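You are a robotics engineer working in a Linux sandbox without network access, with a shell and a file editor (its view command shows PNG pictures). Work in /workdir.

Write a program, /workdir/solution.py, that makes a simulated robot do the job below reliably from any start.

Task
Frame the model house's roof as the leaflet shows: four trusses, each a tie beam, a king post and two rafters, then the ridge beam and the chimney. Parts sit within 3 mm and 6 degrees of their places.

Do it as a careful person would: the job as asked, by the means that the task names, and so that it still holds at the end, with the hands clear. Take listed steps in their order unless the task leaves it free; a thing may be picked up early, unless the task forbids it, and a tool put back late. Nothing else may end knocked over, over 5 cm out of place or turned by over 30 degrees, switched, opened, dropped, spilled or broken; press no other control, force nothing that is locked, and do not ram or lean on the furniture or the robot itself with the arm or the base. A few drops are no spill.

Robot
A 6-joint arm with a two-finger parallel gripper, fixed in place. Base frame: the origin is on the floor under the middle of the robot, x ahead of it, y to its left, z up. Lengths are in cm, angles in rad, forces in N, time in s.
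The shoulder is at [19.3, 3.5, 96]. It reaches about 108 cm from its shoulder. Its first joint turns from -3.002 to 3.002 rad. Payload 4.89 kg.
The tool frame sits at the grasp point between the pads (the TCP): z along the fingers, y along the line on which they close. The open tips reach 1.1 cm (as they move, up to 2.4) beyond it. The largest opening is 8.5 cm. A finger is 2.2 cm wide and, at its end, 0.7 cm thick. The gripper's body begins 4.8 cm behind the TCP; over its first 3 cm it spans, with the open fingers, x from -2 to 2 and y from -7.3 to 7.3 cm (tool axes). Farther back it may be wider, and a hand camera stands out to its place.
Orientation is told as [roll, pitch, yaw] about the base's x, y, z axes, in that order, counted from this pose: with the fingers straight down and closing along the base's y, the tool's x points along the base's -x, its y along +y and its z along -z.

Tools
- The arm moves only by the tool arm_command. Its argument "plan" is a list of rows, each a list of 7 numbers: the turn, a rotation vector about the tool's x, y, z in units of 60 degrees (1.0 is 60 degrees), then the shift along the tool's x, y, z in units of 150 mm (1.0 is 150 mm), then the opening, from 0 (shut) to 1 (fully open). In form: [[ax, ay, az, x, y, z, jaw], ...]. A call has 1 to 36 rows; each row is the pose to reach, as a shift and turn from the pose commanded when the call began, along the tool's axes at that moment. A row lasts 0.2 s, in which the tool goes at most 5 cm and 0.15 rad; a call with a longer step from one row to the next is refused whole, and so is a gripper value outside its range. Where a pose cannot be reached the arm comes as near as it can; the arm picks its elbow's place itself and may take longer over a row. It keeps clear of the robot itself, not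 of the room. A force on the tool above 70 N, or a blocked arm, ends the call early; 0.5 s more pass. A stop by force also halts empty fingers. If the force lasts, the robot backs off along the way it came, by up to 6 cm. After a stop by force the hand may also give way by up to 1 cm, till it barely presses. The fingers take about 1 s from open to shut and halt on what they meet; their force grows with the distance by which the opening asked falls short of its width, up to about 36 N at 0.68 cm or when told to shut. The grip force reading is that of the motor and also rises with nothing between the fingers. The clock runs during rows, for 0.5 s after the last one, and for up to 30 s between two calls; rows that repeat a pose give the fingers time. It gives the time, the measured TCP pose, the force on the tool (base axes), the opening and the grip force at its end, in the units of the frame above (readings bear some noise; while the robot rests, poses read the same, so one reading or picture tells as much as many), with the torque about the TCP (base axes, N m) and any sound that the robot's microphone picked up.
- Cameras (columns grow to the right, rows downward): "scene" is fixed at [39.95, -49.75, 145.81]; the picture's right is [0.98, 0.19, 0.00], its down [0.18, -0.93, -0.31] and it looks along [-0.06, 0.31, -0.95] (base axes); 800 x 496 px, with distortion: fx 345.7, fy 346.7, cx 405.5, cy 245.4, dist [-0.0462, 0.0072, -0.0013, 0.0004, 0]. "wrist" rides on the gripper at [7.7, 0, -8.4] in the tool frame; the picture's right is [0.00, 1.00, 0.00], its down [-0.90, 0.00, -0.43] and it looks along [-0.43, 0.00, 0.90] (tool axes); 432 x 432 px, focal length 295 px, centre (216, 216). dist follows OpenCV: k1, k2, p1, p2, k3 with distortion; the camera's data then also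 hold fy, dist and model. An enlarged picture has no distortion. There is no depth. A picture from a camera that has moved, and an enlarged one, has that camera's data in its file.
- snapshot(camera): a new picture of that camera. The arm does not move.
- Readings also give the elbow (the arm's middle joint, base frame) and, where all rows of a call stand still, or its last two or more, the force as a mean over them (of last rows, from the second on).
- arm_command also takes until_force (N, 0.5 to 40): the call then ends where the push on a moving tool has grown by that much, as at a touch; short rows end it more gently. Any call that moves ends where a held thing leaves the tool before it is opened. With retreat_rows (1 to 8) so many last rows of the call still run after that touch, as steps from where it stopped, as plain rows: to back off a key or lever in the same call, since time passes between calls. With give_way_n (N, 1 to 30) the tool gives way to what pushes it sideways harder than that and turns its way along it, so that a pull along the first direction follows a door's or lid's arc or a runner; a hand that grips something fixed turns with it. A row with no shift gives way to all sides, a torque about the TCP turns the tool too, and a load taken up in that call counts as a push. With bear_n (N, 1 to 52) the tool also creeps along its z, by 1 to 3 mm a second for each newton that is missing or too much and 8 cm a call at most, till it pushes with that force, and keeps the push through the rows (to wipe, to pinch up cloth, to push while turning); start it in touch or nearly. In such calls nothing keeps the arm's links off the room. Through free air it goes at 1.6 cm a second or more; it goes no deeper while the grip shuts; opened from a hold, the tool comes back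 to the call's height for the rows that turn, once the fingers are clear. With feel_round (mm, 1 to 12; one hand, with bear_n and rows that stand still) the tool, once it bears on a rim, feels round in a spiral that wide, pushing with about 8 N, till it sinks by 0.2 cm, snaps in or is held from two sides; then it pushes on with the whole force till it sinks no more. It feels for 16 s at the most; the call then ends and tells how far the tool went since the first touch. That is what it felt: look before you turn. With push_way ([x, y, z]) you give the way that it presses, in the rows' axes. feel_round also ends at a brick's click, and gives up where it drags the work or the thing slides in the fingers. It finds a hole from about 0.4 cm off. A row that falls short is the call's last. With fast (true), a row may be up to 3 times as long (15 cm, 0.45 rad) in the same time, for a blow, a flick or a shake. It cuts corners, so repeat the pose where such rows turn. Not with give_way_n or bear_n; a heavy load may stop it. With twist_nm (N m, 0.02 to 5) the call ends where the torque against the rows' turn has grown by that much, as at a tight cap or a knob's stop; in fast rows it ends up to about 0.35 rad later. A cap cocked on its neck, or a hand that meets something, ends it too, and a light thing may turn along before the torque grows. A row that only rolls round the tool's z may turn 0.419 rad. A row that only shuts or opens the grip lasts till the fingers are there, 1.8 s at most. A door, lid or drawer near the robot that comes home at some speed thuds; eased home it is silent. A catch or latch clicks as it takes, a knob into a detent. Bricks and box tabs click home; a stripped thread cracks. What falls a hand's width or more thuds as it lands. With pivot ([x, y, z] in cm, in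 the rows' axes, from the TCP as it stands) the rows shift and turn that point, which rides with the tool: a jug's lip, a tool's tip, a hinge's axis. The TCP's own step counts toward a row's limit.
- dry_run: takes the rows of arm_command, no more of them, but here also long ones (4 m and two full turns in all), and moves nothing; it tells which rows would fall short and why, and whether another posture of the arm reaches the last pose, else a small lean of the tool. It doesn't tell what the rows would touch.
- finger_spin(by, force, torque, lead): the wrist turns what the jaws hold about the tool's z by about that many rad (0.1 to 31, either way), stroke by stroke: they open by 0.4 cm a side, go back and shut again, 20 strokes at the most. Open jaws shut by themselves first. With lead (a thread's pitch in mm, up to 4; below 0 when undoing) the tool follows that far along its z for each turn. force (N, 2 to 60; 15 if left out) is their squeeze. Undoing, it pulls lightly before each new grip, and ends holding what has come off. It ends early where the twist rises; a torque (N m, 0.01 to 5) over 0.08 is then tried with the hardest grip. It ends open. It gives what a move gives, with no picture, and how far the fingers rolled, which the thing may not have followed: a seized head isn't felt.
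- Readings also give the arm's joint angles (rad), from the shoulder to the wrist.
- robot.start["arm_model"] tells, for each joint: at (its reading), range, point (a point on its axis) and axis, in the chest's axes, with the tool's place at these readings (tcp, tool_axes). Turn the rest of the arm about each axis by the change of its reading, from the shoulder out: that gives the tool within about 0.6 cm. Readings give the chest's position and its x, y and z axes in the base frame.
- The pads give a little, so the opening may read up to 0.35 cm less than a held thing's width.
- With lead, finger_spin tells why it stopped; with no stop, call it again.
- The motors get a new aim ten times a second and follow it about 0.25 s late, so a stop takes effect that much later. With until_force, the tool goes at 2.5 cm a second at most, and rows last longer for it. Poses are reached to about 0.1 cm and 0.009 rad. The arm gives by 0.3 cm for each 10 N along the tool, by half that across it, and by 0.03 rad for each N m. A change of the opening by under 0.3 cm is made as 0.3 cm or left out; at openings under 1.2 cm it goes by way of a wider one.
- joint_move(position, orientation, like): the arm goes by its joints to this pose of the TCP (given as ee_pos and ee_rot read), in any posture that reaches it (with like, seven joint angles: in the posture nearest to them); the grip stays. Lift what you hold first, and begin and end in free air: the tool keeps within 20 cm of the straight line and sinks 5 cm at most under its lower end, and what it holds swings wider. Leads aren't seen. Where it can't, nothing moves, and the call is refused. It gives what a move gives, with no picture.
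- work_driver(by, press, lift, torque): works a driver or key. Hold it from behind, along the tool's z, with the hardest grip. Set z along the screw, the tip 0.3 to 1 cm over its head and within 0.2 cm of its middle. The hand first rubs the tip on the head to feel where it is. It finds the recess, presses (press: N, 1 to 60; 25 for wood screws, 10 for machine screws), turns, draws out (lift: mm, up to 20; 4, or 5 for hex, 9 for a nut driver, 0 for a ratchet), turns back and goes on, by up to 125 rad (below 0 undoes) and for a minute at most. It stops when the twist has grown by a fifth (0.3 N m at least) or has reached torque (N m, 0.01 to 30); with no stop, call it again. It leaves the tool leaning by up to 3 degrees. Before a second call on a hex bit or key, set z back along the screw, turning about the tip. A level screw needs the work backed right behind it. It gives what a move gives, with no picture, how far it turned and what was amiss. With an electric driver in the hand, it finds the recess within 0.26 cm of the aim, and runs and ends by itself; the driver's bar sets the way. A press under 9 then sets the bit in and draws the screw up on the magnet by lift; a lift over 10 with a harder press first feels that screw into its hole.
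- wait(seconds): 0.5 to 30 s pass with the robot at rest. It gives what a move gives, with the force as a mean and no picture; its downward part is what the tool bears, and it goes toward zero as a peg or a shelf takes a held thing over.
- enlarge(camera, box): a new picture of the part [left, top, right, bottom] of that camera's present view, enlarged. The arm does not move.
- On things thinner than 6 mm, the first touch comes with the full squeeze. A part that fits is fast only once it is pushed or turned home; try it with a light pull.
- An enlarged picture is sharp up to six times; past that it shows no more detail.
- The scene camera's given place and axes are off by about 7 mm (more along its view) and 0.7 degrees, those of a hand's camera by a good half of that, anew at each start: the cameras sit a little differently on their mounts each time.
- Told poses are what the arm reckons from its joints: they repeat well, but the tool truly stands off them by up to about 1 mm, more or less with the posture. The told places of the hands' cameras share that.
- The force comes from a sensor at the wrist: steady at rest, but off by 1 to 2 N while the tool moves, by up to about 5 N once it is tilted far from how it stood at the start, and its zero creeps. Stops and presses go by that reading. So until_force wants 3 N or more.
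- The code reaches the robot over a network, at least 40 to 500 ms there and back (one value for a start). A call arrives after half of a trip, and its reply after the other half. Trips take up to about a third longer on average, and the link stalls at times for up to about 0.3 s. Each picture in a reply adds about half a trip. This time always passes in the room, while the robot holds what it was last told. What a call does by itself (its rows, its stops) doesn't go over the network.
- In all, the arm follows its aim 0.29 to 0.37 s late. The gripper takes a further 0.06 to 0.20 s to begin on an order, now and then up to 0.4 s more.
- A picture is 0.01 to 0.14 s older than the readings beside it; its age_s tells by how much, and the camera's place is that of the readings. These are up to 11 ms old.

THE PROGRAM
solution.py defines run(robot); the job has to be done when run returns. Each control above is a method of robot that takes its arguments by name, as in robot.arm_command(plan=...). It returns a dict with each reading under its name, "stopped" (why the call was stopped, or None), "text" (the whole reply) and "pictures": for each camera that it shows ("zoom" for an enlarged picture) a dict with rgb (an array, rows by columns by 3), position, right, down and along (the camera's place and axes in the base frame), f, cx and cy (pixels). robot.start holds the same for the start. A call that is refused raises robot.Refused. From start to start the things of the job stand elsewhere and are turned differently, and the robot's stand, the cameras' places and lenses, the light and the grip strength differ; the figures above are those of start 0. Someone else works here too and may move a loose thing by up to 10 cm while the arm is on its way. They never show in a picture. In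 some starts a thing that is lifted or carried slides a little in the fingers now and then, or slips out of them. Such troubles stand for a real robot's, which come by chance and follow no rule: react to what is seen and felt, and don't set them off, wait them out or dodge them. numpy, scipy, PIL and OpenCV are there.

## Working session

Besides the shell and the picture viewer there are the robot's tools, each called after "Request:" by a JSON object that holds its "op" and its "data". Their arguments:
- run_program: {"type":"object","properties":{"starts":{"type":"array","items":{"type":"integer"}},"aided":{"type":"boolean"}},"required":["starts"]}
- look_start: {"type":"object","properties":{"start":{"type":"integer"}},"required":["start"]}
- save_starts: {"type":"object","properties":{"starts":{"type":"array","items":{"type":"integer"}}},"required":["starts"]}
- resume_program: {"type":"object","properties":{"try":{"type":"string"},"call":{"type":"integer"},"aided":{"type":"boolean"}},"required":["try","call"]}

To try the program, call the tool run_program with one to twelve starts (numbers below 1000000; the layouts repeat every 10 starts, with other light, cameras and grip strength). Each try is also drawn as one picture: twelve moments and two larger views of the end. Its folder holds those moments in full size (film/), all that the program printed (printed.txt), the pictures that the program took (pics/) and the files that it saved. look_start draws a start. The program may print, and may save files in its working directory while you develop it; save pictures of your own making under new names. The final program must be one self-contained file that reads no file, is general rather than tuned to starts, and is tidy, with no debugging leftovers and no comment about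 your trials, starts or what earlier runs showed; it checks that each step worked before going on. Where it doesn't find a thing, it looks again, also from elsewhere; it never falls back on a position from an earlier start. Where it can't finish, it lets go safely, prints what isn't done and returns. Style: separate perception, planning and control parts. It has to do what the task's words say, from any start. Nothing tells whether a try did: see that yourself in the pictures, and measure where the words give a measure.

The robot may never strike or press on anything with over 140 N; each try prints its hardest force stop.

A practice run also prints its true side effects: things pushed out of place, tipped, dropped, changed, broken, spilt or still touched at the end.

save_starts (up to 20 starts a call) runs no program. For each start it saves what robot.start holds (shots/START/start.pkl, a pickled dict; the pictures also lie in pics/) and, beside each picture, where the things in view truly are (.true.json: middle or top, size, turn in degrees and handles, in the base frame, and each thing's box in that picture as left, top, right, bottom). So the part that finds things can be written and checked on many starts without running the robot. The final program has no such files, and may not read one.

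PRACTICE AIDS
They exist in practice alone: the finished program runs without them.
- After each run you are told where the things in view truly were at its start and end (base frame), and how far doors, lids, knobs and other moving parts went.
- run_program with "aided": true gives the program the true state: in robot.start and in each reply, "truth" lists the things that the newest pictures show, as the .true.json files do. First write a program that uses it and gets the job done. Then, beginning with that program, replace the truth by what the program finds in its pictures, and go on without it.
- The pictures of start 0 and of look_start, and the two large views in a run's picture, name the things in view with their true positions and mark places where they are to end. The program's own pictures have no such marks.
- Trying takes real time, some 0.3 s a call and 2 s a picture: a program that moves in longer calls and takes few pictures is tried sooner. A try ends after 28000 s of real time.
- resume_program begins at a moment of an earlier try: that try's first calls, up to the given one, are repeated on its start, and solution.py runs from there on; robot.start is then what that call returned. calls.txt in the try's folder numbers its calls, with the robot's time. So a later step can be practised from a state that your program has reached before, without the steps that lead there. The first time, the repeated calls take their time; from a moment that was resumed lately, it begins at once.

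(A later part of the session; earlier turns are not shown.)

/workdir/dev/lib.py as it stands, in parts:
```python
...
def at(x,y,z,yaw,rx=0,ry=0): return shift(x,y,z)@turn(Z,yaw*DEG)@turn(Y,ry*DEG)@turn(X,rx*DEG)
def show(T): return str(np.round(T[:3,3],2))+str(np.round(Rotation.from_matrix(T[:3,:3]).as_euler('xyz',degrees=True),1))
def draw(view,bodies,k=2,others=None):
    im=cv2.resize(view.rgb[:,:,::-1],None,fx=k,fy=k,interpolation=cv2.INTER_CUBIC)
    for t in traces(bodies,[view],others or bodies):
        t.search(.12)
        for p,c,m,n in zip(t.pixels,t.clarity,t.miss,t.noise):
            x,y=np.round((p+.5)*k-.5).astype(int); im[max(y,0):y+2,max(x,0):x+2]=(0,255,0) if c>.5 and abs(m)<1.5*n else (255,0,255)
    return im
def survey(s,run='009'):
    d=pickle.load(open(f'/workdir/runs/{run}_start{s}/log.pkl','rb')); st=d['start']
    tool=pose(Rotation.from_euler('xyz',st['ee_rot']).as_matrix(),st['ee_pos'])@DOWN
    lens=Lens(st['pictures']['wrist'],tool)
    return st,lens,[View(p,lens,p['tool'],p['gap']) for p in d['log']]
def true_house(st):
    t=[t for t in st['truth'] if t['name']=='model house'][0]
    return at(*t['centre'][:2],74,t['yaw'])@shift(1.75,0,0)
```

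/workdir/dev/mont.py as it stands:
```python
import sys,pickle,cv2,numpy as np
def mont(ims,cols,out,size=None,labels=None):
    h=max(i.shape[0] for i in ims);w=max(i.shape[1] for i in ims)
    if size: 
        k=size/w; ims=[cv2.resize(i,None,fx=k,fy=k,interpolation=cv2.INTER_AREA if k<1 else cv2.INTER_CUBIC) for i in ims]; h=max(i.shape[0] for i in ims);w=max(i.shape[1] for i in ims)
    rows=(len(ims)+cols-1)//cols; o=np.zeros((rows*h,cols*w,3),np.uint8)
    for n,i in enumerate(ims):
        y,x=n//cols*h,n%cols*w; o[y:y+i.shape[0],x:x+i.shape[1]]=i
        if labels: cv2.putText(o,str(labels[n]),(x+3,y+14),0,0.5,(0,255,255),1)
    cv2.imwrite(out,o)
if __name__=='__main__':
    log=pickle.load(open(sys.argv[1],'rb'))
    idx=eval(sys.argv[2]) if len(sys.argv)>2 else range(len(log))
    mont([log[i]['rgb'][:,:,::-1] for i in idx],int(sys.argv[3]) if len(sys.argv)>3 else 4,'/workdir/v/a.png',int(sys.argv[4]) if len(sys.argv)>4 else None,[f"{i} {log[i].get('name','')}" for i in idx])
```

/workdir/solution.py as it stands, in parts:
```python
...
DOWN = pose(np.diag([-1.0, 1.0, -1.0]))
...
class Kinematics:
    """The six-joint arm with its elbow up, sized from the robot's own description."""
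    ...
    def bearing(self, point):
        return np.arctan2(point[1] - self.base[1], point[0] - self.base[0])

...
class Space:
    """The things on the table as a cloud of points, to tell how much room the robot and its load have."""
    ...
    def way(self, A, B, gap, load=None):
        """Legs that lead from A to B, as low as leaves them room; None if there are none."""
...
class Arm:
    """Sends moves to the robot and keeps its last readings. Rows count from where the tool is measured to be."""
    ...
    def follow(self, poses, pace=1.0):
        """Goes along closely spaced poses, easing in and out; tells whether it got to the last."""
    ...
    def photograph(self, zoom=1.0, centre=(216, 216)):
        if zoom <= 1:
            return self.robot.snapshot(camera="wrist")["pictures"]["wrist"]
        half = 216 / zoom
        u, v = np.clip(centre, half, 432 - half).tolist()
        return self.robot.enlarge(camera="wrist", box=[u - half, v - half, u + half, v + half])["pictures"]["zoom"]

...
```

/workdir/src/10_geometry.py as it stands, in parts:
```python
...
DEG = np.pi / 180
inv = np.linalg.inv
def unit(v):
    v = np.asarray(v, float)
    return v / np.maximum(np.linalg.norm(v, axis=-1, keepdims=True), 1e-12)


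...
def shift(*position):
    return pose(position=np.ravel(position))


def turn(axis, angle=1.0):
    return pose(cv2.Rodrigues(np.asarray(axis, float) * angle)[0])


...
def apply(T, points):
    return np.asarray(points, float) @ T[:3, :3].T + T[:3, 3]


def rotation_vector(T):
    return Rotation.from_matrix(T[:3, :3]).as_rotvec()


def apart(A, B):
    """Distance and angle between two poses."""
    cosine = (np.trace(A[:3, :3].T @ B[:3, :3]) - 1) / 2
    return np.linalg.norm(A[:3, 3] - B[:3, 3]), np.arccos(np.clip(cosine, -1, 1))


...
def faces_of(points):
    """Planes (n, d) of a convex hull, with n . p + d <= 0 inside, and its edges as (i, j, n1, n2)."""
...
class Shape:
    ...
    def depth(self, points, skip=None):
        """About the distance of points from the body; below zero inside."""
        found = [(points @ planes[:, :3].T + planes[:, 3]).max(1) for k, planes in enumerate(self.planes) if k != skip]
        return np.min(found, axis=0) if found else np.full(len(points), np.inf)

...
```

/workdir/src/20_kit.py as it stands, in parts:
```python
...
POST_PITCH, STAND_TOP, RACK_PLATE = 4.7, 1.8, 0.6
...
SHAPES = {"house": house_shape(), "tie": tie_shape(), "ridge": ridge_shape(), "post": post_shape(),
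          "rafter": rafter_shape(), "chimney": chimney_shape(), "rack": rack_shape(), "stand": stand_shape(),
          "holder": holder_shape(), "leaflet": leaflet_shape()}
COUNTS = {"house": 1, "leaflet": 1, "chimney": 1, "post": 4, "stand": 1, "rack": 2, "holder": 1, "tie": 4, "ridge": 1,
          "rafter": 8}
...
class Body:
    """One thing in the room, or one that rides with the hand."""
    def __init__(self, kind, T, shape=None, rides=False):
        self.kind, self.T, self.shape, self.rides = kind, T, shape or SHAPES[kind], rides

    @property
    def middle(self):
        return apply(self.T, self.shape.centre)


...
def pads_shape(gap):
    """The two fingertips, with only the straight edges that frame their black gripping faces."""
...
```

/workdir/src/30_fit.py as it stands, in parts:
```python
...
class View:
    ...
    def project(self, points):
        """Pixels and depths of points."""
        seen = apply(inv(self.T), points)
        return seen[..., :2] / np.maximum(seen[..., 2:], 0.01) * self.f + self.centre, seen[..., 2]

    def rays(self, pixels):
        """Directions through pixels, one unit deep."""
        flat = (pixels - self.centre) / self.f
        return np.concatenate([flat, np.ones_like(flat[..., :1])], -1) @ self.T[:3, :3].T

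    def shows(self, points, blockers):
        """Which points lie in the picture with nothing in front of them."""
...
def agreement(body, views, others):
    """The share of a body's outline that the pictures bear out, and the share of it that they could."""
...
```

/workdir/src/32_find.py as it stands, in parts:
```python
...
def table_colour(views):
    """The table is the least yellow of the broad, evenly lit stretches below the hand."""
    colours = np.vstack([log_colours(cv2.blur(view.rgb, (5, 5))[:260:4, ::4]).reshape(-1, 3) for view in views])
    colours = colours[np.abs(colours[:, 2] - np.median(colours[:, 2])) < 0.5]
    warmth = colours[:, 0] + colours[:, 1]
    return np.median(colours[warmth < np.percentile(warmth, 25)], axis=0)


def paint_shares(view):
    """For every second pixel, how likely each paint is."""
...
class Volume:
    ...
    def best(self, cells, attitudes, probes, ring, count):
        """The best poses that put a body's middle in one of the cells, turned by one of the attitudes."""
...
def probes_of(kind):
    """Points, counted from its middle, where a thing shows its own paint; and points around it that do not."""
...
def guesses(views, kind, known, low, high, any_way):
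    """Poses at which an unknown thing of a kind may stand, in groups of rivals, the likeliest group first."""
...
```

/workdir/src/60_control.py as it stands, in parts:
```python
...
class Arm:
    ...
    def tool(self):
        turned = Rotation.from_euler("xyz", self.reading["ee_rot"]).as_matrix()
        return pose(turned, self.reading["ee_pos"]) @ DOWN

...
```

View /workdir/v/a.png

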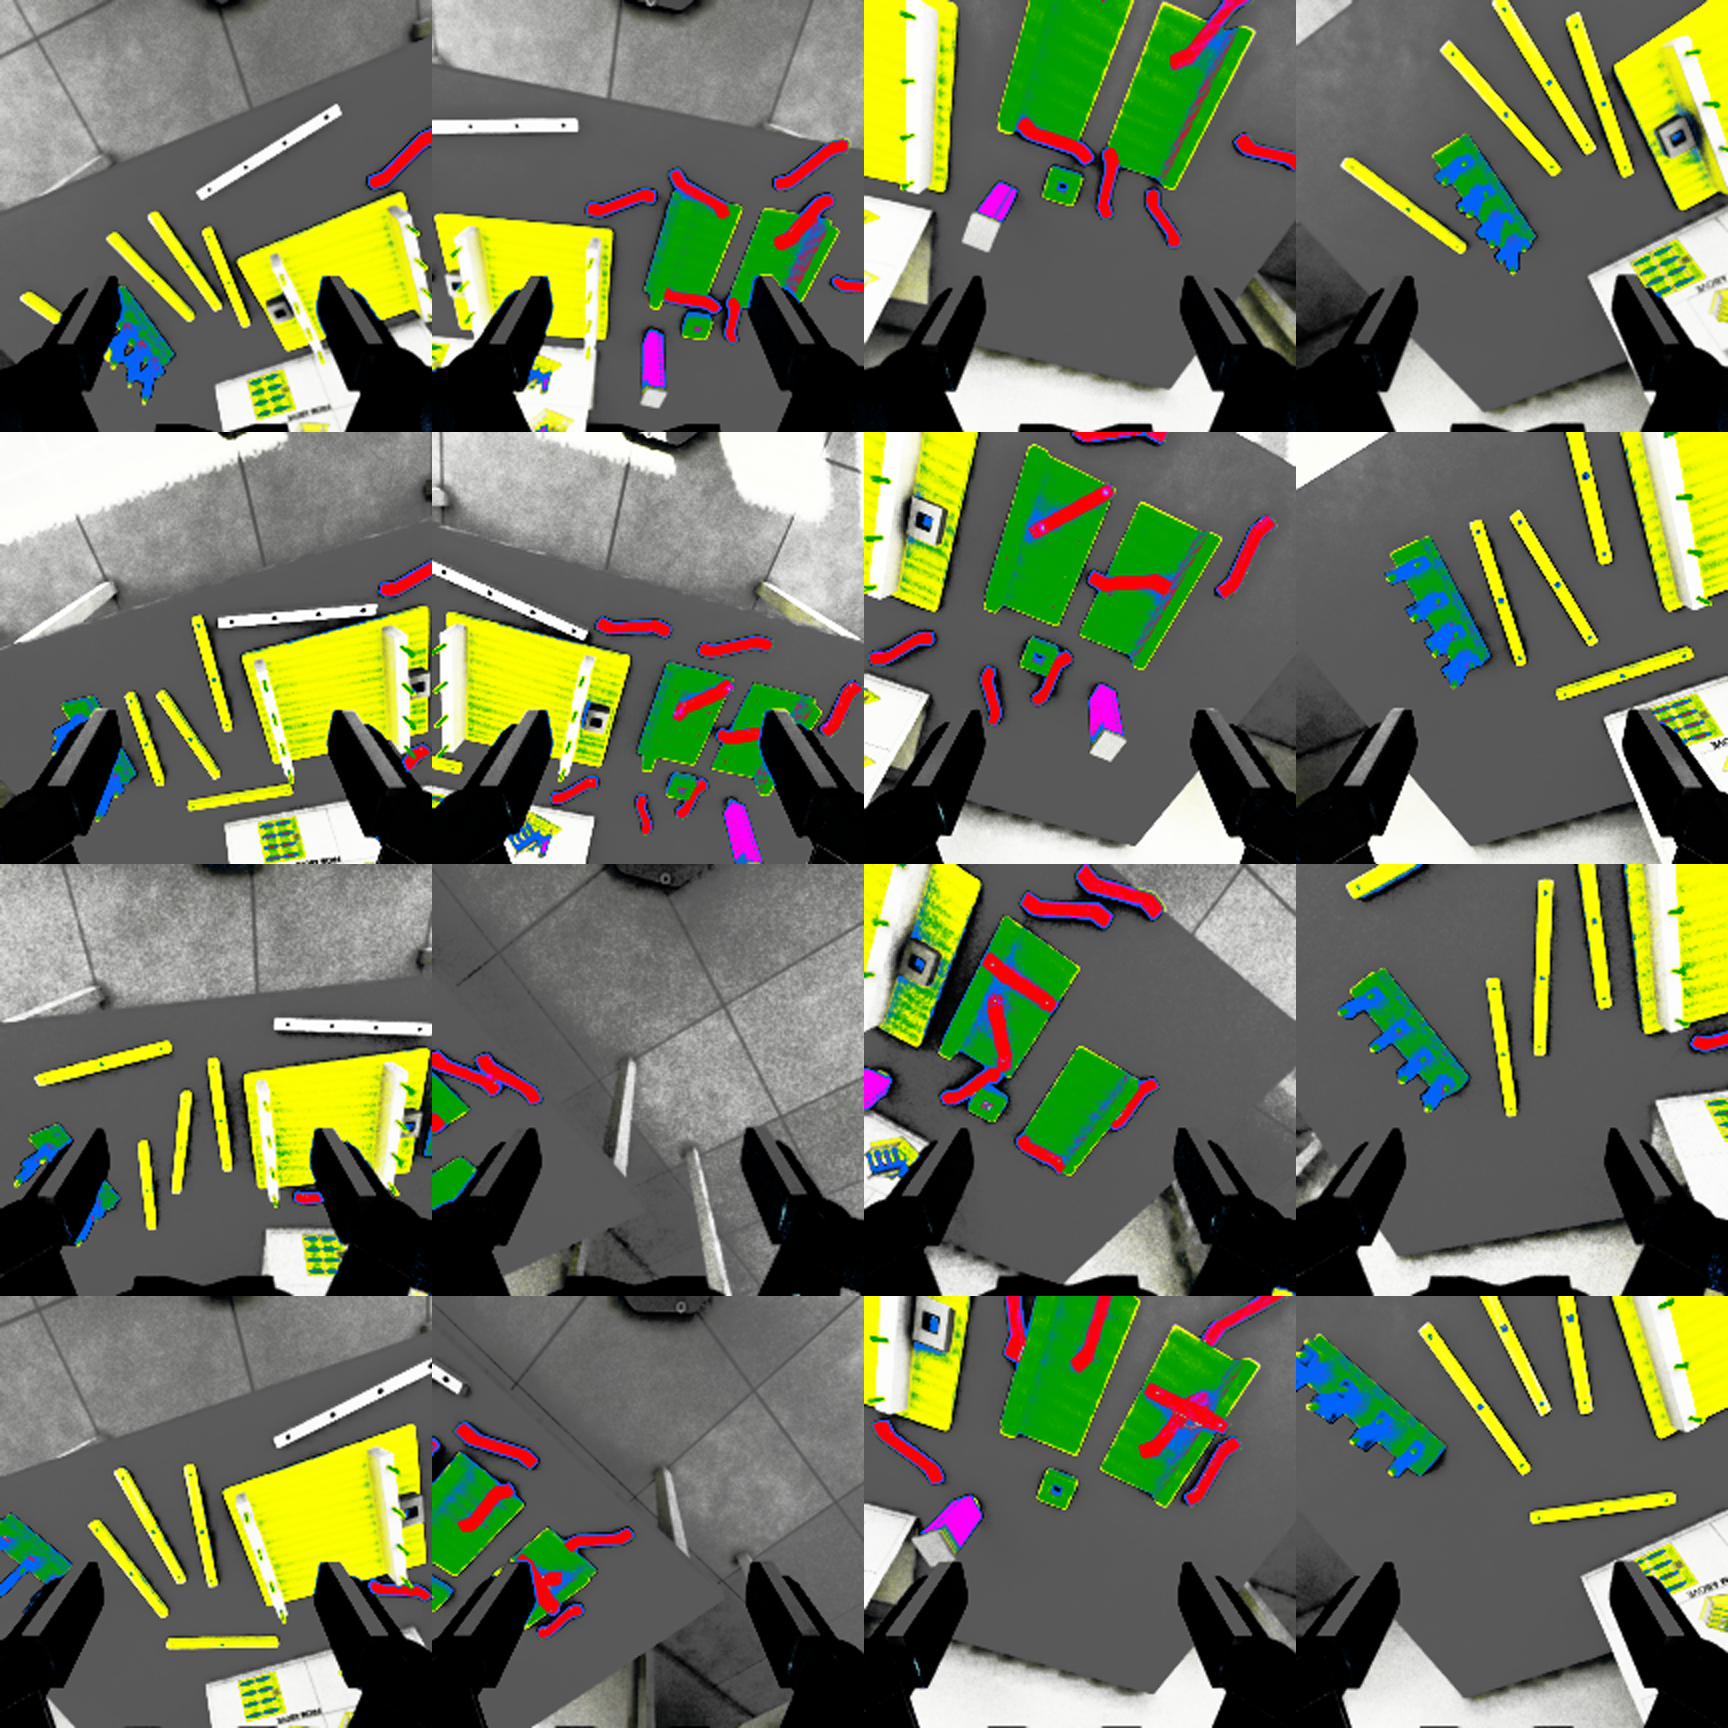

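```bash
cd /workdir && export OMP_NUM_THREADS=1 OPENBLAS_NUM_THREADS=1 && cat > src/34_scene.py <<'E'


# ======================================================================================================
# Perception: keeping track of the table
# ======================================================================================================

CLOSING_IN = (0.7, 0.45, 0.25, 0.15, 0.1)
LAYOUT_ORDER = ("leaflet", "chimney", "rack", "stand", "post", "holder", "tie", "ridge", "rafter")


def paint_agreement(body, views, others):
    """The share of a body's visible probes that show its paint, and how many views' worth of them are visible."""
    probes = apply(body.T, probes_of(body.kind)[0] + body.shape.centre)
    paint, in_front, _ = LOOKS[body.kind]
    good = total = 0.0
    for view in views:
        shown = view.shows(probes, [b for b in (*view.riders, *others) if b is not body])
        u, v = np.round(view.project(probes[shown])[0] / 2).astype(int).T
        shares = paint_shares(view)
        good += shares[paint][v, u].sum()
        total += shown.sum() - 0.8 * sum(shares[other][v, u].sum() for other in in_front)
    return good / max(total, 1e-9), total / len(probes)


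def overlap(body, others):
    """How deep a body reaches into others."""
    near = [b for b in others if b is not body and np.linalg.norm(b.middle - body.middle) < b.shape.radius + body.shape.radius]
    points = apply(body.T, body.shape.surface[::3])
    return max([0.0] + [-b.shape.depth(apply(inv(b.T), points)).min() for b in near])


@functools.lru_cache(None)
def resting_faces(kind):
    """The planes on which a thing can lie still."""
    shape = SHAPES[kind]
    weight, planes = shape.surface.mean(0), faces_of(shape.corners)[0]
    feet = weight - (planes[:, :3] @ weight + planes[:, 3])[:, None] * planes[:, :3]
    return planes[(feet @ planes[:, :3].T + planes[:, 3]).max(1) < 1e-6]


class Scene:
    """All that is known to stand on the table."""

    def __init__(self):
        self.bodies, self.house, self.table = [], None, None
        self.low = self.high = None

    def of_kind(self, kind):
        return [body for body in self.bodies if body.kind == kind]

    def missing(self, kind):
        return COUNTS[kind] - len(self.of_kind(kind))

    def merit(self, body, views):
        """How well the pictures, and the things around, bear a body out: 1 at best."""
        edges, _ = agreement(body, views, self.bodies)
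        paint, seen = paint_agreement(body, views, self.bodies)
        sunk = 0 if self.table is None else self.table - apply(body.T, body.shape.corners)[:, 2].min()
        clash = max(0, sunk - 0.25) + max(0, overlap(body, self.bodies) - 0.25)
        return (0.6 * edges + 0.4 * paint) * min(1, 0.5 + seen) - 0.5 * clash

    def settle(self, body, views):
        """Lays a part flat where it nearly is, unless the pictures tell otherwise."""
        planes = resting_faces(body.kind)
        plane = planes[(planes[:, :3] @ body.T[2, :3]).argmin()]
        axis, height = np.cross(body.T[:3, :3] @ plane[:3], -Z), -plane[:3] @ body.shape.centre - plane[3]
        floor = self.table + RACK_PLATE * (body.kind == "post" and plane[2] < -0.99)
        if np.linalg.norm(axis) < 7 * DEG and abs(body.middle[2] - height - floor) < 0.45:
            flat = Body(body.kind, shift(*body.middle[:2], floor + height) @ turn(unit(axis), np.arcsin(np.linalg.norm(axis)))
                        @ shift(-body.middle) @ body.T)
            others = [b for b in self.bodies if b is not body]
            fit({flat: FLAT}, views, others, CLOSING_IN[2:], drift=0)
            if agreement(flat, views, others)[0] > agreement(body, views, others)[0] - 0.06:
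                body.T, body.flat = flat.T, True
                return
        body.flat = False

    def tell_apart(self, body, views):
        """Of two ways round that look much alike, takes the one that the pictures favour; tells by how much."""
        others = [b for b in self.bodies if b is not body]
        twin = Body(body.kind, body.T @ LOOKALIKES[body.kind])
        for rival in (body, twin):
            fit({rival: FLAT if body.flat else FREE}, views, others, (0.25, 0.15, 0.1), drift=0)
        lead = agreement(twin, views, others)[0] - agreement(body, views, others)[0]
        if lead > 0:
            body.T = twin.T
        return abs(lead)

    def best_of(self, kind, poses, views, spread):
        rivals = [Body(kind, T) for T in poses]
        for body in rivals:
            if spread is FLAT:
                body.T[2, 3] += self.table + RACK_PLATE * (kind == "post") - apply(body.T, body.shape.corners)[:, 2].min()
            fit({body: spread}, views, self.bodies, np.multiply(CLOSING_IN, [max(1, LOOKS[kind][2] / 0.6)] * 3 + [1, 1]), drift=0)
        merits = [self.merit(body, views) for body in rivals]
        return rivals[np.argmax(merits)], max(merits)

    def detect(self, kind, views, low=None, high=None, any_way=False):
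        """Looks for the missing things of a kind between two corners of the table, and adds those that it finds."""
        low, high = (self.low, self.high) if low is None else (low, high)
        top = 18 if any_way or kind == "leaflet" else SHAPES[kind].corners[:, 2].max() + 1
        added = []
        while self.missing(kind) > 0:
            found = []
            groups = guesses(views, kind, self.bodies, (*low, self.table), (*high, self.table + top), any_way)
            for _, poses in itertools.islice(groups, self.missing(kind) + 4):
                body, merit = self.best_of(kind, poses, views, FREE if any_way else FLAT)
                found.append((merit, body))
            fresh = []
            for merit, body in sorted(found, key=lambda pair: -pair[0]):
                clear = all(other.shape.depth(apply(inv(other.T) @ body.T, body.shape.surface)).min() > 1.0 for other in fresh)
                if merit > max(0.55, max(m for m, _ in found) - 0.15) and clear and self.missing(kind) > 0:
                    body.flat, body.merit = not any_way, merit
                    if any_way:
                        self.settle(body, views)
                    if kind in LOOKALIKES:
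                        self.tell_apart(body, views)
                    self.bodies.append(body)
                    fresh.append(body)
            if not fresh:
                break
            added += fresh
        return added

    def find_house(self, views, height):
        """Looks for the house on a table that lies somewhere below the given height."""
        ground = np.vstack([view.T[:3, 3] + ray * (height - 30 - view.T[2, 3]) / ray[2] for view in views
                            for ray in view.rays(view.size * np.array([(0, 0), (1, 0), (0, 0.7), (1, 0.7)]))])
        groups = guesses(views, "house", [], (*ground.min(0)[:2], height - 45), (*ground.max(0)[:2], height - 12), False)
        found = [self.best_of("house", poses, views, np.array([2, 2, 2, 0.001, 0.001, 0.2]))
                 for _, poses in itertools.islice(groups, 5)]
        return max(found, key=lambda pair: pair[1], default=(None, 0))
E
python3 - <<'E'
s=open('/workdir/src/20_kit.py').read()
s=s.replace("shape or SHAPES[kind], rides\n","shape or SHAPES[kind], rides\n        self.flat, self.merit = True, 1.0\n")
open('/workdir/src/20_kit.py','w').write(s)
E
cat >> dev/lib.py <<'E'
def calib(lens,V,h):
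    P=[]
    for v in V[:4]:
        p=Body('pads',v.tool,pads_shape(v.gap),True); v.riders.append(p); P.append(p)
    fit({h:np.array([1,1,1,.001,.001,.1])},V,[],[1,.7,.5,.3,.2,.15],lens_spread=np.r_[[.6]*3,[.01]*3])
    fit({h:np.array([1,1,1,.001,.001,.1]),**{p:np.zeros(6) for p in P}},V,[],[.3,.2,.15,.1,.1],lens_spread=np.r_[[.6]*3,[.01]*3])
NAMES={'rafter':'rafter','tie beam':'tie','king post':'post','model house':'house'}
def compare(bodies,truth):
    out=[]
    for t in truth:
        k=NAMES.get(t['name']); c=[b for b in bodies if b.kind==k]
        if not c: out.append(f"NO {k}"); continue
        b=min(c,key=lambda b:np.linalg.norm(b.middle-t['centre'])); d=np.linalg.norm(b.middle-t['centre'])
        dy=(np.degrees(np.arctan2(b.T[1,0],b.T[0,0]))-t['yaw']+180)%360-180; tilt=np.degrees(np.arccos(b.T[2,2]))
        if k!='rafter': dy=(dy+90)%180-90
        bad=d>.35 or 3<abs(dy)<177
        if bad: out.append(f"{k} {t['centre']} d={d:.2f} dy={dy:.0f} tilt {tilt:.0f}/{t['tilt']} m={b.merit:.2f}")
        elif abs(dy)>90: out.append('flip')
    return out
E
cat > dev/det.py <<'E'
exec(open('/workdir/dev/lib.py').read())
for s in eval(sys.argv[1]):
    st,lens,V=survey(s); lens.table_colour=table_colour(V[:4]); sc=Scene(); t0=time.time()
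    h,m=sc.find_house(V[1:3],106); print(s,'house',round(m,2),show(inv(true_house(st))@h.T),round(time.time()-t0,1))
    calib(lens,V,h); sc.bodies=[h]; sc.house=h; sc.table=h.T[2,3]; sc.low,sc.high=h.middle[:2]-(45,70),h.middle[:2]+(50,70)
    for k in LAYOUT_ORDER:
        t0=time.time(); a=sc.detect(k,V,any_way=k=='rafter'); print('  ',k,[round(float(b.merit),2) for b in a],f'{time.time()-t0:.1f}s',end='')
    print('\n  ',compare(sc.bodies,st['truth']))
    pickle.dump([(b.kind,b.T,b.flat) for b in sc.bodies],open(f'/workdir/dev/det{s}.pkl','wb'))
    if len(sys.argv)>2: mont([draw(V[i],sc.bodies) for i in eval(sys.argv[2])],2,'v/a.png')
E
python3 dev/det.py "[20]" "(2,5,6,7)"
```

```text
20 house 0.63 [0.09 0.39 0.63][ 0.  -0.  -0.4] 1.2
   leaflet [0.88] 1.2s   chimney [] 0.4s   rack [0.63, 0.62] 1.5s   stand [0.6] 0.5s   post [] 0.3s   holder [0.77] 0.2s   tie [0.81, 0.77, 0.64, 0.6] 2.0s   ridge [0.7] 0.8s   rafter [0.84, 0.82, 0.76, 0.75, 0.73, 0.69, 0.7, 0.69] 5.5s
   ['rafter [48.6, 12.3, 74.7] d=4.81 dy=-148 tilt 90/90 m=0.69', 'rafter [48.9, 29.4, 75.3] d=0.40 dy=1 tilt 81/87 m=0.84', 'tie [60.3, -35.2, 74.7] d=0.73 dy=-0 tilt 90/0 m=0.64', 'NO post', 'tie [46.0, -35.7, 74.7] d=0.99 dy=0 tilt 90/0 m=0.60', 'NO post', 'NO post']
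```

```bash
cd /workdir && export OMP_NUM_THREADS=1 OPENBLAS_NUM_THREADS=1 && cat > dev/t.py <<'E'
exec(open('/workdir/dev/lib.py').read())
s=20
st,lens,V=survey(s); lens.table_colour=table_colour(V[:4]); sc=Scene()
h=Body('house',true_house(st)); calib(lens,V,h); sc.table=h.T[2,3]
sc.bodies=[Body(k,T) for k,T,f in pickle.load(open(f'dev/det{s}.pkl','rb'))]
for b in sc.bodies: print(b.kind,np.round(agreement(b,V,sc.bodies),2),np.round(paint_agreement(b,V,sc.bodies),2),round(overlap(b,sc.bodies),2),show(b.T))
low,high=h.middle[:2]-(45,70),h.middle[:2]+(50,70)
for k in ('chimney','post'):
    for sco,g in itertools.islice(guesses(V,k,sc.bodies,(*low,sc.table),(*high,sc.table+14),False),5):
        b,m=sc.best_of(k,g,V,FLAT); print(k,sco,show(g[0]),show(b.T),m,np.round(agreement(b,V,sc.bodies),2),np.round(paint_agreement(b,V,sc.bodies),2),overlap(b,sc.bodies))
mont([draw(V[i],sc.bodies) for i in (2,5,1,7)],2,'v/a.png')
E
python3 dev/t.py
```

```text
house [ 0.79 13.23] [0.95 6.73] 0.0 [ 63.6  -11.57  74.11][  0.1   0.  -89.9]
leaflet [0.86 2.12] [0.89 1.76] 0.0 [ 89.63 -11.11  74.13][-0.   0.   2.4]
rack [0.51 4.57] [0.87 2.44] 0.27 [58.84 31.39 74.05][ 0.   0.  88.3]
rack [0.47 5.52] [0.91 2.88] 0.56 [61.06 14.82 74.02][ -0.    0.  -90.6]
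stand [0.46 3.62] [0.81 1.74] 0.0 [ 61.02 -52.48  74.06][-0.   0.  79.9]
holder [0.68 6.05] [0.91 3.04] 0.0 [75.75 19.19 74.07][  -0.     0.  -179.6]
tie [0.72 5.49] [0.97 2.96] 0.0 [ 82.1  -41.73  74.76][-0.   0.  94.6]
tie [0.67 5.79] [0.94 3.21] 0.0 [ 66.24 -42.27  74.74][   0.     0.  -177.2]
tie [0.56 5.66] [0.9 4. ] 0.0 [ 61.02 -35.12  74.7 ][ 90.   -0.  176.8]
tie [0.54 3.78] [0.88 2.71] 0.0 [ 46.17 -34.73  74.75][90.   0.  92.4]
ridge [0.62 7.09] [0.87 5.35] 0.0 [46.84 -5.55 74.89][90.   0.  74.5]
rafter [0.82 2.  ] [0.93 1.94] 0.26 [48.9  29.69 75.02][ 81.4   2.1 145.7]
rafter [0.76 4.24] [0.97 3.98] 0.17 [64.64 31.43 77.12][  3.3   0.2 -50.9]
rafter [0.72 7.57] [0.94 5.29] 0.0 [ 80.8  -12.77  74.7 ][90.  -0.  27.2]
rafter [0.68 2.88] [0.87 2.1 ] 0.19 [63.4  14.83 77.08][-1.7  0.4 90.7]
rafter [0.73 7.01] [0.93 5.17] 0.01 [73.68  8.27 75.12][ -0.  -25.1 120.6]
rafter [0.56 1.74] [0.91 1.73] 0.0 [60.36 14.85 81.8 ][109.9  65.7  31.7]
rafter [0.67 4.99] [0.9  3.27] 0.0 [80.94 37.75 74.73][ 90.    0.  -26.2]
rafter [0.6  2.25] [0.91 2.  ] 0.0 [45.51 15.99 74.81][ 90.    0.  -88.7]
chimney 0.55015504 [76.09 28.17 74.11][  0.    0.  153.8] [76.62 28.1  74.11][-0.  -0.  89.1] 0.5263889898619198 [0.4  1.63] [0.72 1.84] 0.0
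```

View /workdir/v/a.png

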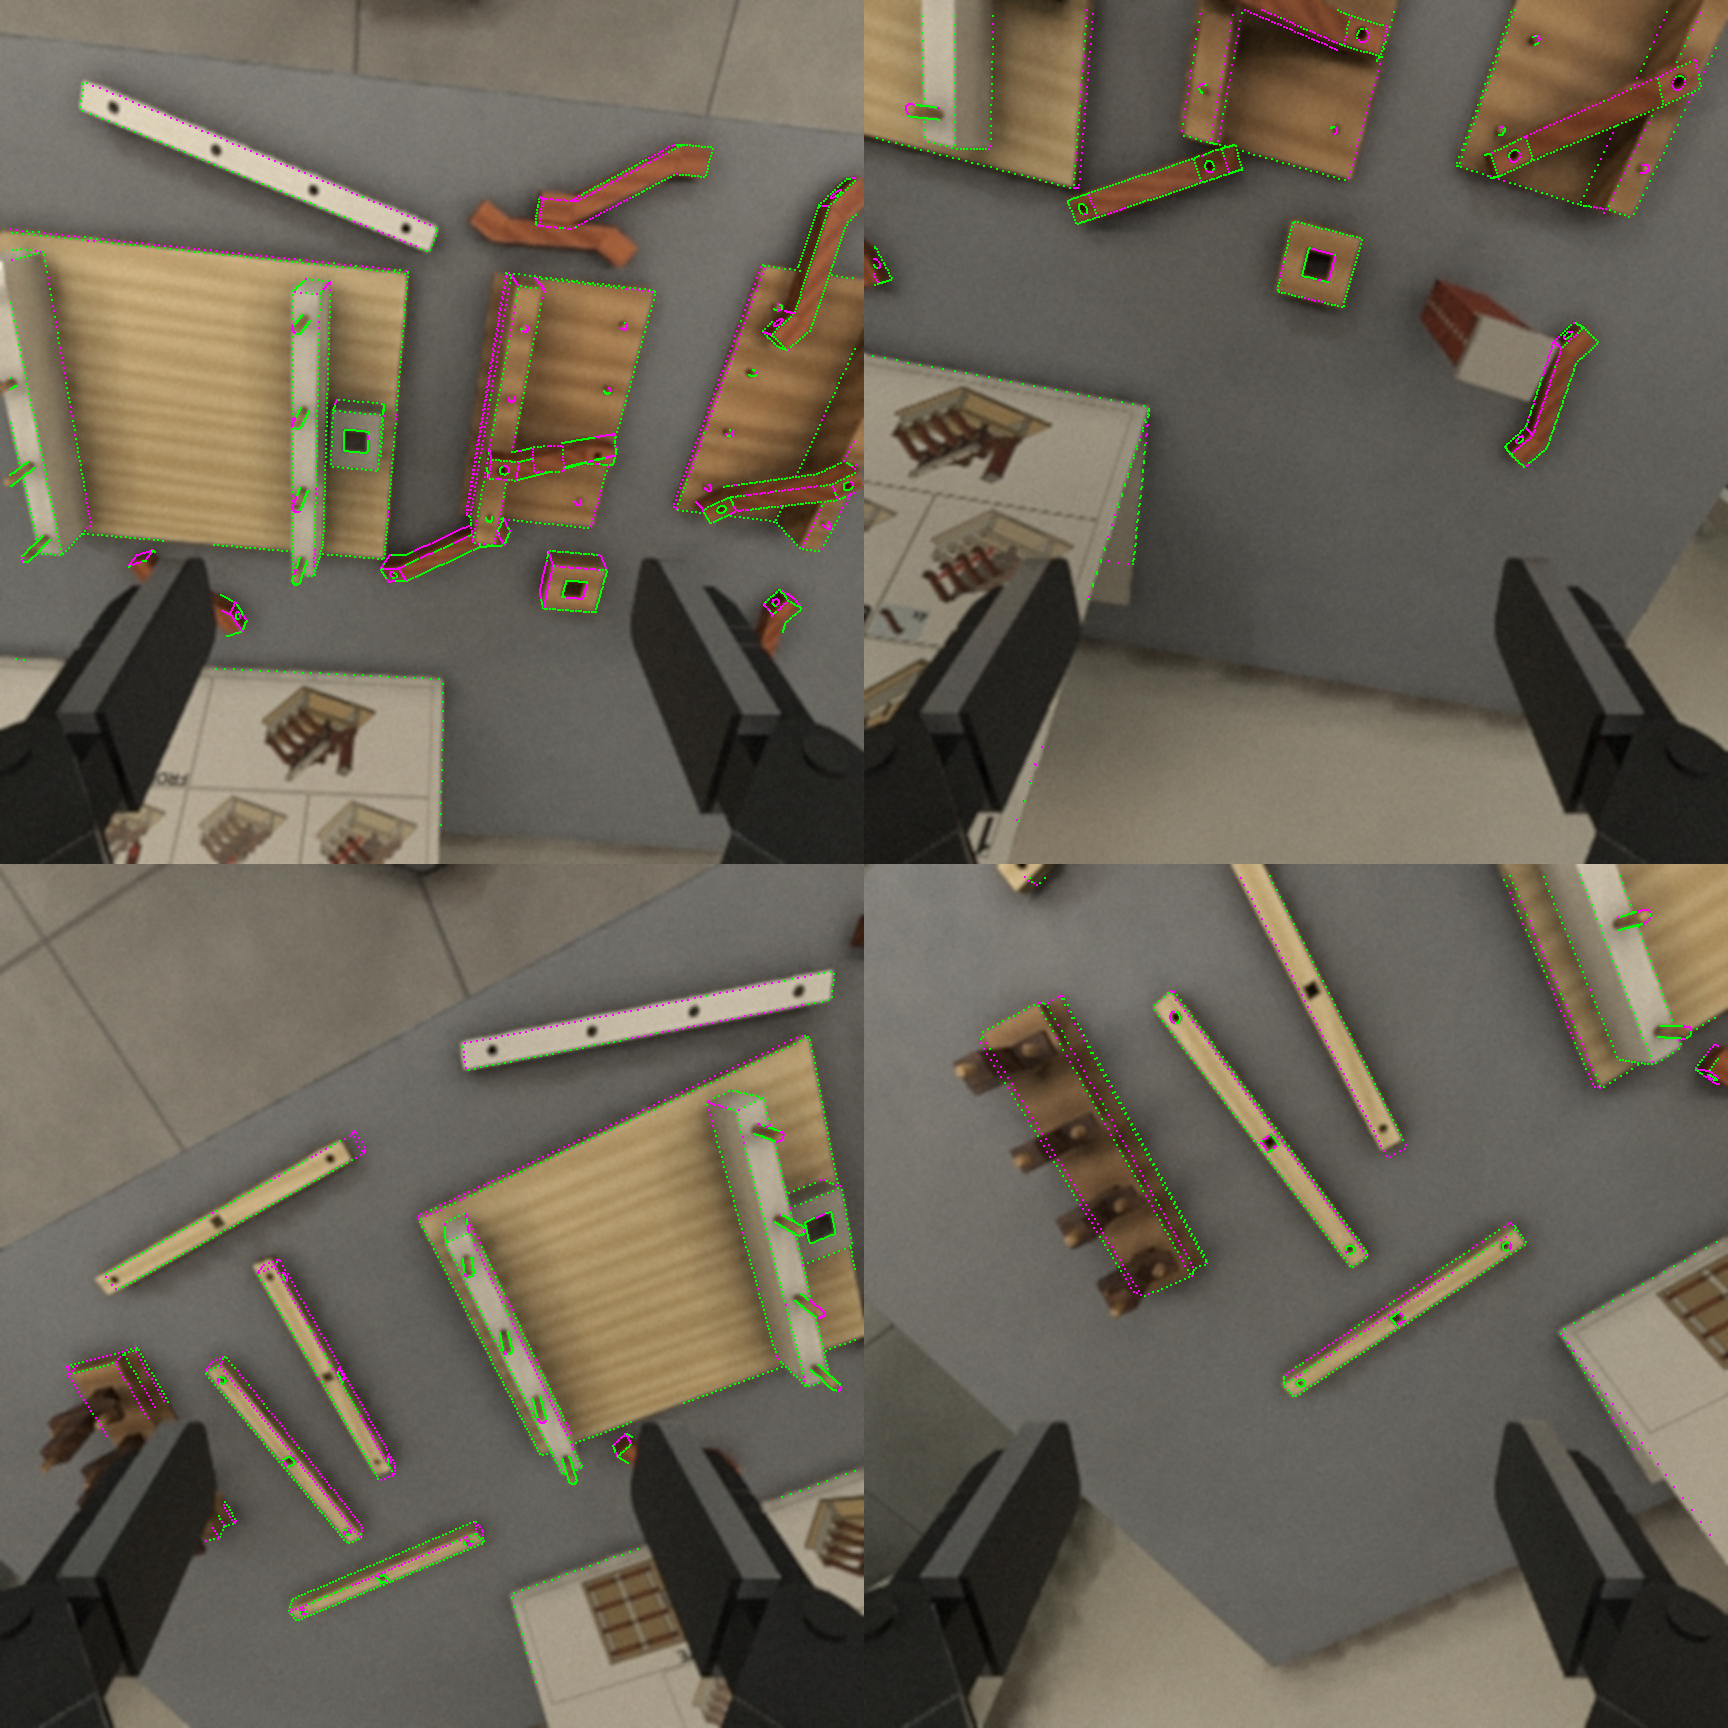

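```bash
cd /workdir && export OMP_NUM_THREADS=1 OPENBLAS_NUM_THREADS=1 && cat > dev/t.py <<'E'
exec(open('/workdir/dev/lib.py').read())
for s in (20,1,24):
    st,lens,V=survey(s); d=pickle.load(open(f'runs/009_start{s}/log.pkl','rb'))
    print(s)
    for v,p in zip(V,d['log']):
        D=inv(v.tool@lens.told)@v.told; print('  ',p['age_s'],D[:3,3],rotation_vector(D)/DEG)
E
python3 dev/t.py | head -30; head -14 runs/009_start20/printed.txt
```

```text
20
   0.031 [-0.004  0.011  0.01 ] [ 0.043 -0.031  0.006]
   0.031 [ 0.001  0.016 -0.015] [ 0.001 -0.021  0.054]
   0.04 [-0.012  0.014 -0.004] [-0.    -0.075  0.066]
   0.05 [-0.01   0.005  0.002] [-0.025  0.001 -0.02 ]
   0.026 [-0.046 -0.006  0.019] [0.006 0.008 0.028]
   0.036 [-0.021  0.03   0.009] [ 0.032 -0.074  0.026]
   0.054 [-0.008 -0.019 -0.009] [-0.039 -0.019  0.011]
   0.041 [-0.013 -0.005 -0.   ] [ 0.016 -0.059  0.069]
   0.041 [-0.059  0.018  0.005] [-0.068 -0.     0.012]
   0.036 [-0.025  0.058  0.01 ] [0.07  0.012 0.068]
   0.051 [0.019 0.016 0.019] [ 0.044 -0.074  0.069]
   0.032 [-0.035  0.026  0.024] [0.051 0.008 0.059]
   0.056 [-0.03   0.028 -0.004] [ 0.08  -0.026  0.023]
1
   0.022 [0.043 0.001 0.015] [ 0.057 -0.09  -0.012]
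   0.044 [ 0.076 -0.009  0.029] [ 0.008 -0.033  0.115]
   0.018 [ 0.031 -0.001  0.038] [ 0.037 -0.03   0.064]
   0.04 [ 0.026 -0.     0.05 ] [ 0.029 -0.07   0.04 ]
   0.015 [ 0.048  0.01  -0.001] [-0.019  0.018  0.026]
   0.047 [0.037 0.02  0.043] [ 0.035 -0.089  0.019]
   0.031 [0.054 0.033 0.024] [ 0.068 -0.039  0.008]
   0.019 [0.023 0.006 0.058] [ 0.078 -0.004 -0.04 ]
   0.026 [ 0.048 -0.003  0.037] [-0.036 -0.119  0.07 ]
   0.037 [ 0.013 -0.004  0.031] [-0.132 -0.062 -0.016]
   0.031 [ 0.029 -0.009  0.011] [-0.05   0.027  0.044]
   0.022 [ 0.075 -0.005  0.025] [-0.059 -0.044  0.078]
   0.04 [0.001 0.012 0.039] [ 0.064 -0.012 -0.029]
24
   0.037 [-0.001  0.023 -0.002] [ 0.011 -0.031  0.014]
[ 0.152 -0.228  2.009  1.781  1.569  0.149] [0.152, -0.229, 0.0, 2.011, 1.782, 1.569, 0.148] (np.float64(1.5888218580782548e-14), np.float64(0.0))
inner [0.07  0.005] [-0.001 -0.     0.     0.    -0.001  0.   ]
inner [0.166 0.005] [ 0.     0.001 -0.001 -0.     0.001  0.   ]
inner [0.031 0.002] [-0.     0.001  0.001 -0.001 -0.    -0.001]
inner [0.063 0.   ] [-0.    -0.    -0.002 -0.002 -0.     0.001]
outer [0.092 0.   ] [ 0.    -0.001 -0.001  0.    -0.    -0.001]
outer [0.103 0.005] [-0.002 -0.    -0.    -0.001  0.    -0.001]
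outer [0.191 0.003] [-0.     0.002 -0.002 -0.002 -0.    -0.   ]
outer [0.077 0.007] [ 0.001  0.    -0.002 -0.001 -0.    -0.001]
outer [0.18  0.006] [-0.001  0.002 -0.002 -0.002  0.001  0.001]
house [0.092 0.005] [ 0.001 -0.    -0.    -0.001  0.001  0.002]
house [0.051 0.008] [-0.001  0.    -0.    -0.001 -0.001 -0.001]
house [0.062 0.003] [ 0.001 -0.001 -0.     0.    -0.002  0.001]
house [0.039 0.005] [-0.002 -0.001  0.001 -0.001 -0.001 -0.002]
```

```bash
cd /workdir && cat > dev/build.sh <<'E'
#!/bin/bash
# dev/build.sh [extra files]: joins the sources (and a development tail) into solution.py
cd /workdir && cat src/*.py "$@" > solution.py && python3 -c "import ast;ast.parse(open('solution.py').read())" && wc -l solution.py
E
chmod +x dev/build.sh && cat > dev/x_lag.py <<'E'

import pickle
def run(robot):
    arm=Arm(robot); kin=Kinematics(robot.start); log=[]
    sp=Space(kin,[],74.)
    H=np.array([63.5,-10,75]); az=kin.bearing(H)
    def ring(r,a,z): return shift(kin.base[0],kin.base[1],0)@turn(Z,a)@shift(r,0,z)@DOWN
    for T in (ring(47,az-16*DEG,106),ring(47,az+16*DEG,106),ring(74,az+24*DEG,106),ring(74,az,106),ring(60,az,100)@turn(Z,1.4)):
        for leg in sp.way(arm.tool,T,8.5): arm.follow(leg)
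        for k in range(3):
            log.append(dict(arm.photograph(),name=k,tool=arm.tool,gap=arm.gap,t=arm.reading['t'],want=T))
            if k==1: arm.reading=robot.wait(seconds=1.5)
    pickle.dump(dict(log=log,start=robot.start),open('log.pkl','wb'))
E
dev/build.sh dev/x_lag.py
```

```text
1133 solution.py
```

Request:
{"op": "run_program", "data": {"starts": [20], "aided": true}}

```text
start 20: the program ran to its end; ended at 27 s after 25 calls; force stops 0; side effects: none; picture: runs/011_start20/film.png
truly, at the start (base frame, cm): model house middle [63.5, -10.0, 77.8], turned -90.0 degrees; rafter middle [73.6, 8.1, 75.2], turned 121.0 degrees; rafter middle [48.6, 12.3, 74.7], turned 59.0 degrees; rafter middle [63.4, 14.6, 77.2], turned 90.0 degrees; rafter middle [80.8, -12.9, 74.7], turned 27.0 degrees; rafter middle [45.3, 15.9, 74.7], turned -91.0 degrees; rafter middle [64.6, 31.2, 77.2], turned -49.0 degrees; rafter middle [48.9, 29.4, 75.3], turned 145.0 degrees; rafter middle [81.0, 37.6, 74.7], turned -26.0 degrees; tie beam middle [60.3, -35.2, 74.7], turned -3.0 degrees; king post middle [54.0, -51.3, 79.5], turned -100.0 degrees; tie beam middle [46.0, -35.7, 74.7], turned -88.0 degrees; king post middle [58.6, -52.2, 79.5], turned -100.0 degrees; tie beam middle [82.0, -42.0, 74.7], turned -85.0 degrees; king post middle [63.2, -53.0, 79.5], turned -100.0 degrees; tie beam middle [66.2, -42.3, 74.7], turned 3.0 degrees
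truly, at the end (base frame, cm): model house middle [63.5, -10.0, 77.8], turned -90.0 degrees; rafter middle [73.6, 8.1, 75.2], turned 121.0 degrees; rafter middle [48.6, 12.3, 74.7], turned 59.0 degrees; rafter middle [63.4, 14.6, 77.2], turned 90.0 degrees; rafter middle [80.8, -12.9, 74.7], turned 27.0 degrees; rafter middle [45.3, 15.9, 74.7], turned -91.0 degrees; rafter middle [64.6, 31.2, 77.2], turned -49.0 degrees; rafter middle [48.9, 29.4, 75.3], turned 145.0 degrees; rafter middle [81.0, 37.6, 74.7], turned -26.0 degrees; tie beam middle [60.3, -35.2, 74.7], turned -3.0 degrees; king post middle [54.0, -51.3, 79.5], turned -100.0 degrees; tie beam middle [46.0, -35.7, 74.7], turned -88.0 degrees; king post middle [58.6, -52.2, 79.5], turned -100.0 degrees; tie beam middle [82.0, -42.0, 74.7], turned -85.0 degrees; king post middle [63.2, -53.0, 79.5], turned -100.0 degrees; tie beam middle [66.2, -42.3, 74.7], turned 3.0 degrees
```

```bash
cd /workdir && export OMP_NUM_THREADS=1 OPENBLAS_NUM_THREADS=1 && cat > dev/t.py <<'E'
exec(open('/workdir/dev/lib.py').read())
st,lens,V=survey(20,'011'); d=pickle.load(open(f'runs/011_start20/log.pkl','rb'))['log']
def g(v): return cv2.cvtColor(v.rgb,cv2.COLOR_RGB2GRAY).astype(np.float32)[:270]
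for i in range(0,15,3):
    c=V[i+2]
    for k in (0,1):
        v=V[i+k]; M=np.eye(2,3,dtype=np.float32); M=cv2.findTransformECC(g(c),g(v),M,cv2.MOTION_TRANSLATION)[1]
        P=c.T[:3,3]+c.rays(np.array([216,135.]))*38
        print(i,k,d[i+k]['age_s'],'image',M[:,2],'told',v.project(P)[0]-c.project(P)[0],'tool err',np.round(apart(d[i+k]['want'],v.tool),3),np.round(apart(d[i+k]['want'],c.tool),3))
st,lens,V0=survey(20); h=Body('house',true_house(st)); calib(lens,V0,h)
print(np.array([v.offset for v in V0]).T)
B=[Body('house',true_house(st))]+[Body('tie',at(*t['centre'],t['yaw'])) for t in st['truth'] if t['name']=='tie beam']
for v in V[2::3]: v.lens=lens
for name,W in (('old',V0),('new',V[2::3])):
  for v in W:
    v.offset=np.zeros(3); fit({B[0]:np.zeros(6)},[v],B,[.5,.3,.2,.1],drift=.3); print(name,v.offset,np.round(agreement(B[0],[v],B),2))
E
python3 dev/t.py
```

```text
0 0 0.03 image [ 0.028 -0.057] told [ 0.068 -0.069] tool err [0.064 0.007] [0.074 0.007]
0 1 0.03 image [ 0.046 -0.052] told [ 0.03  -0.044] tool err [0.064 0.007] [0.074 0.007]
3 0 0.033 image [-0.016  0.021] told [-0.093  0.053] tool err [0.191 0.009] [0.206 0.009]
3 1 0.034 image [-0.058 -0.006] told [-0.067  0.087] tool err [0.191 0.009] [0.206 0.009]
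6 0 0.038 image [-0.038  0.056] told [-0.069  0.011] tool err [0.106 0.007] [0.106 0.007]
6 1 0.039 image [-0.117  0.027] told [-0.115  0.047] tool err [0.106 0.007] [0.106 0.007]
9 0 0.03 image [0.149 0.026] told [0.096 0.067] tool err [0.145 0.003] [0.155 0.003]
9 1 0.054 image [0.103 0.005] told [ 0.039 -0.002] tool err [0.145 0.003] [0.155 0.003]
12 0 0.052 image [-0.021 -0.046] told [-0.02   0.022] tool err [0.082 0.004] [0.095 0.004]
12 1 0.029 image [-0.006  0.001] told [0.012 0.05 ] tool err [0.082 0.004] [0.095 0.004]
[[-0.006  0.012  0.01   0.     0.    -0.017 -0.01  -0.008  0.     0.036  0.018 -0.03  -0.005]
 [ 0.     0.031 -0.022  0.     0.     0.003 -0.009  0.013  0.     0.002 -0.001 -0.032  0.016]
 [-0.003 -0.038 -0.     0.     0.    -0.005 -0.028  0.01   0.     0.041  0.032  0.017 -0.026]]
old [-0.133 -0.077 -0.098] [0.52 0.02]
old [-0.06  -0.14  -0.164] [0.75 2.13]
old [-0.082 -0.197 -0.107] [0.77 1.52]
old [0. 0. 0.] [0. 0.]
old [0. 0. 0.] [0. 0.]
old [-0.143  0.062  0.324] [0.74 0.36]
old [-0.097 -0.192 -0.194] [0.75 0.83]
old [-0.119 -0.17  -0.084] [0.71 0.46]
old [0. 0. 0.] [0. 0.]
old [-0.059 -0.164 -0.053] [0.83 1.85]
old [-0.074 -0.177 -0.073] [0.79 2.  ]
old [-0.12  -0.2   -0.099] [0.81 1.87]
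old [-0.1   -0.155 -0.126] [0.78 2.19]
new [-0.054 -0.146 -0.153] [0.75 2.13]
new [-0.1   -0.221 -0.131] [0.78 1.59]
new [-0.165  0.062  0.426] [0.76 0.36]
new [-0.124 -0.166 -0.181] [0.77 0.82]
new [-0.06  -0.162 -0.108] [0.82 2.09]
```

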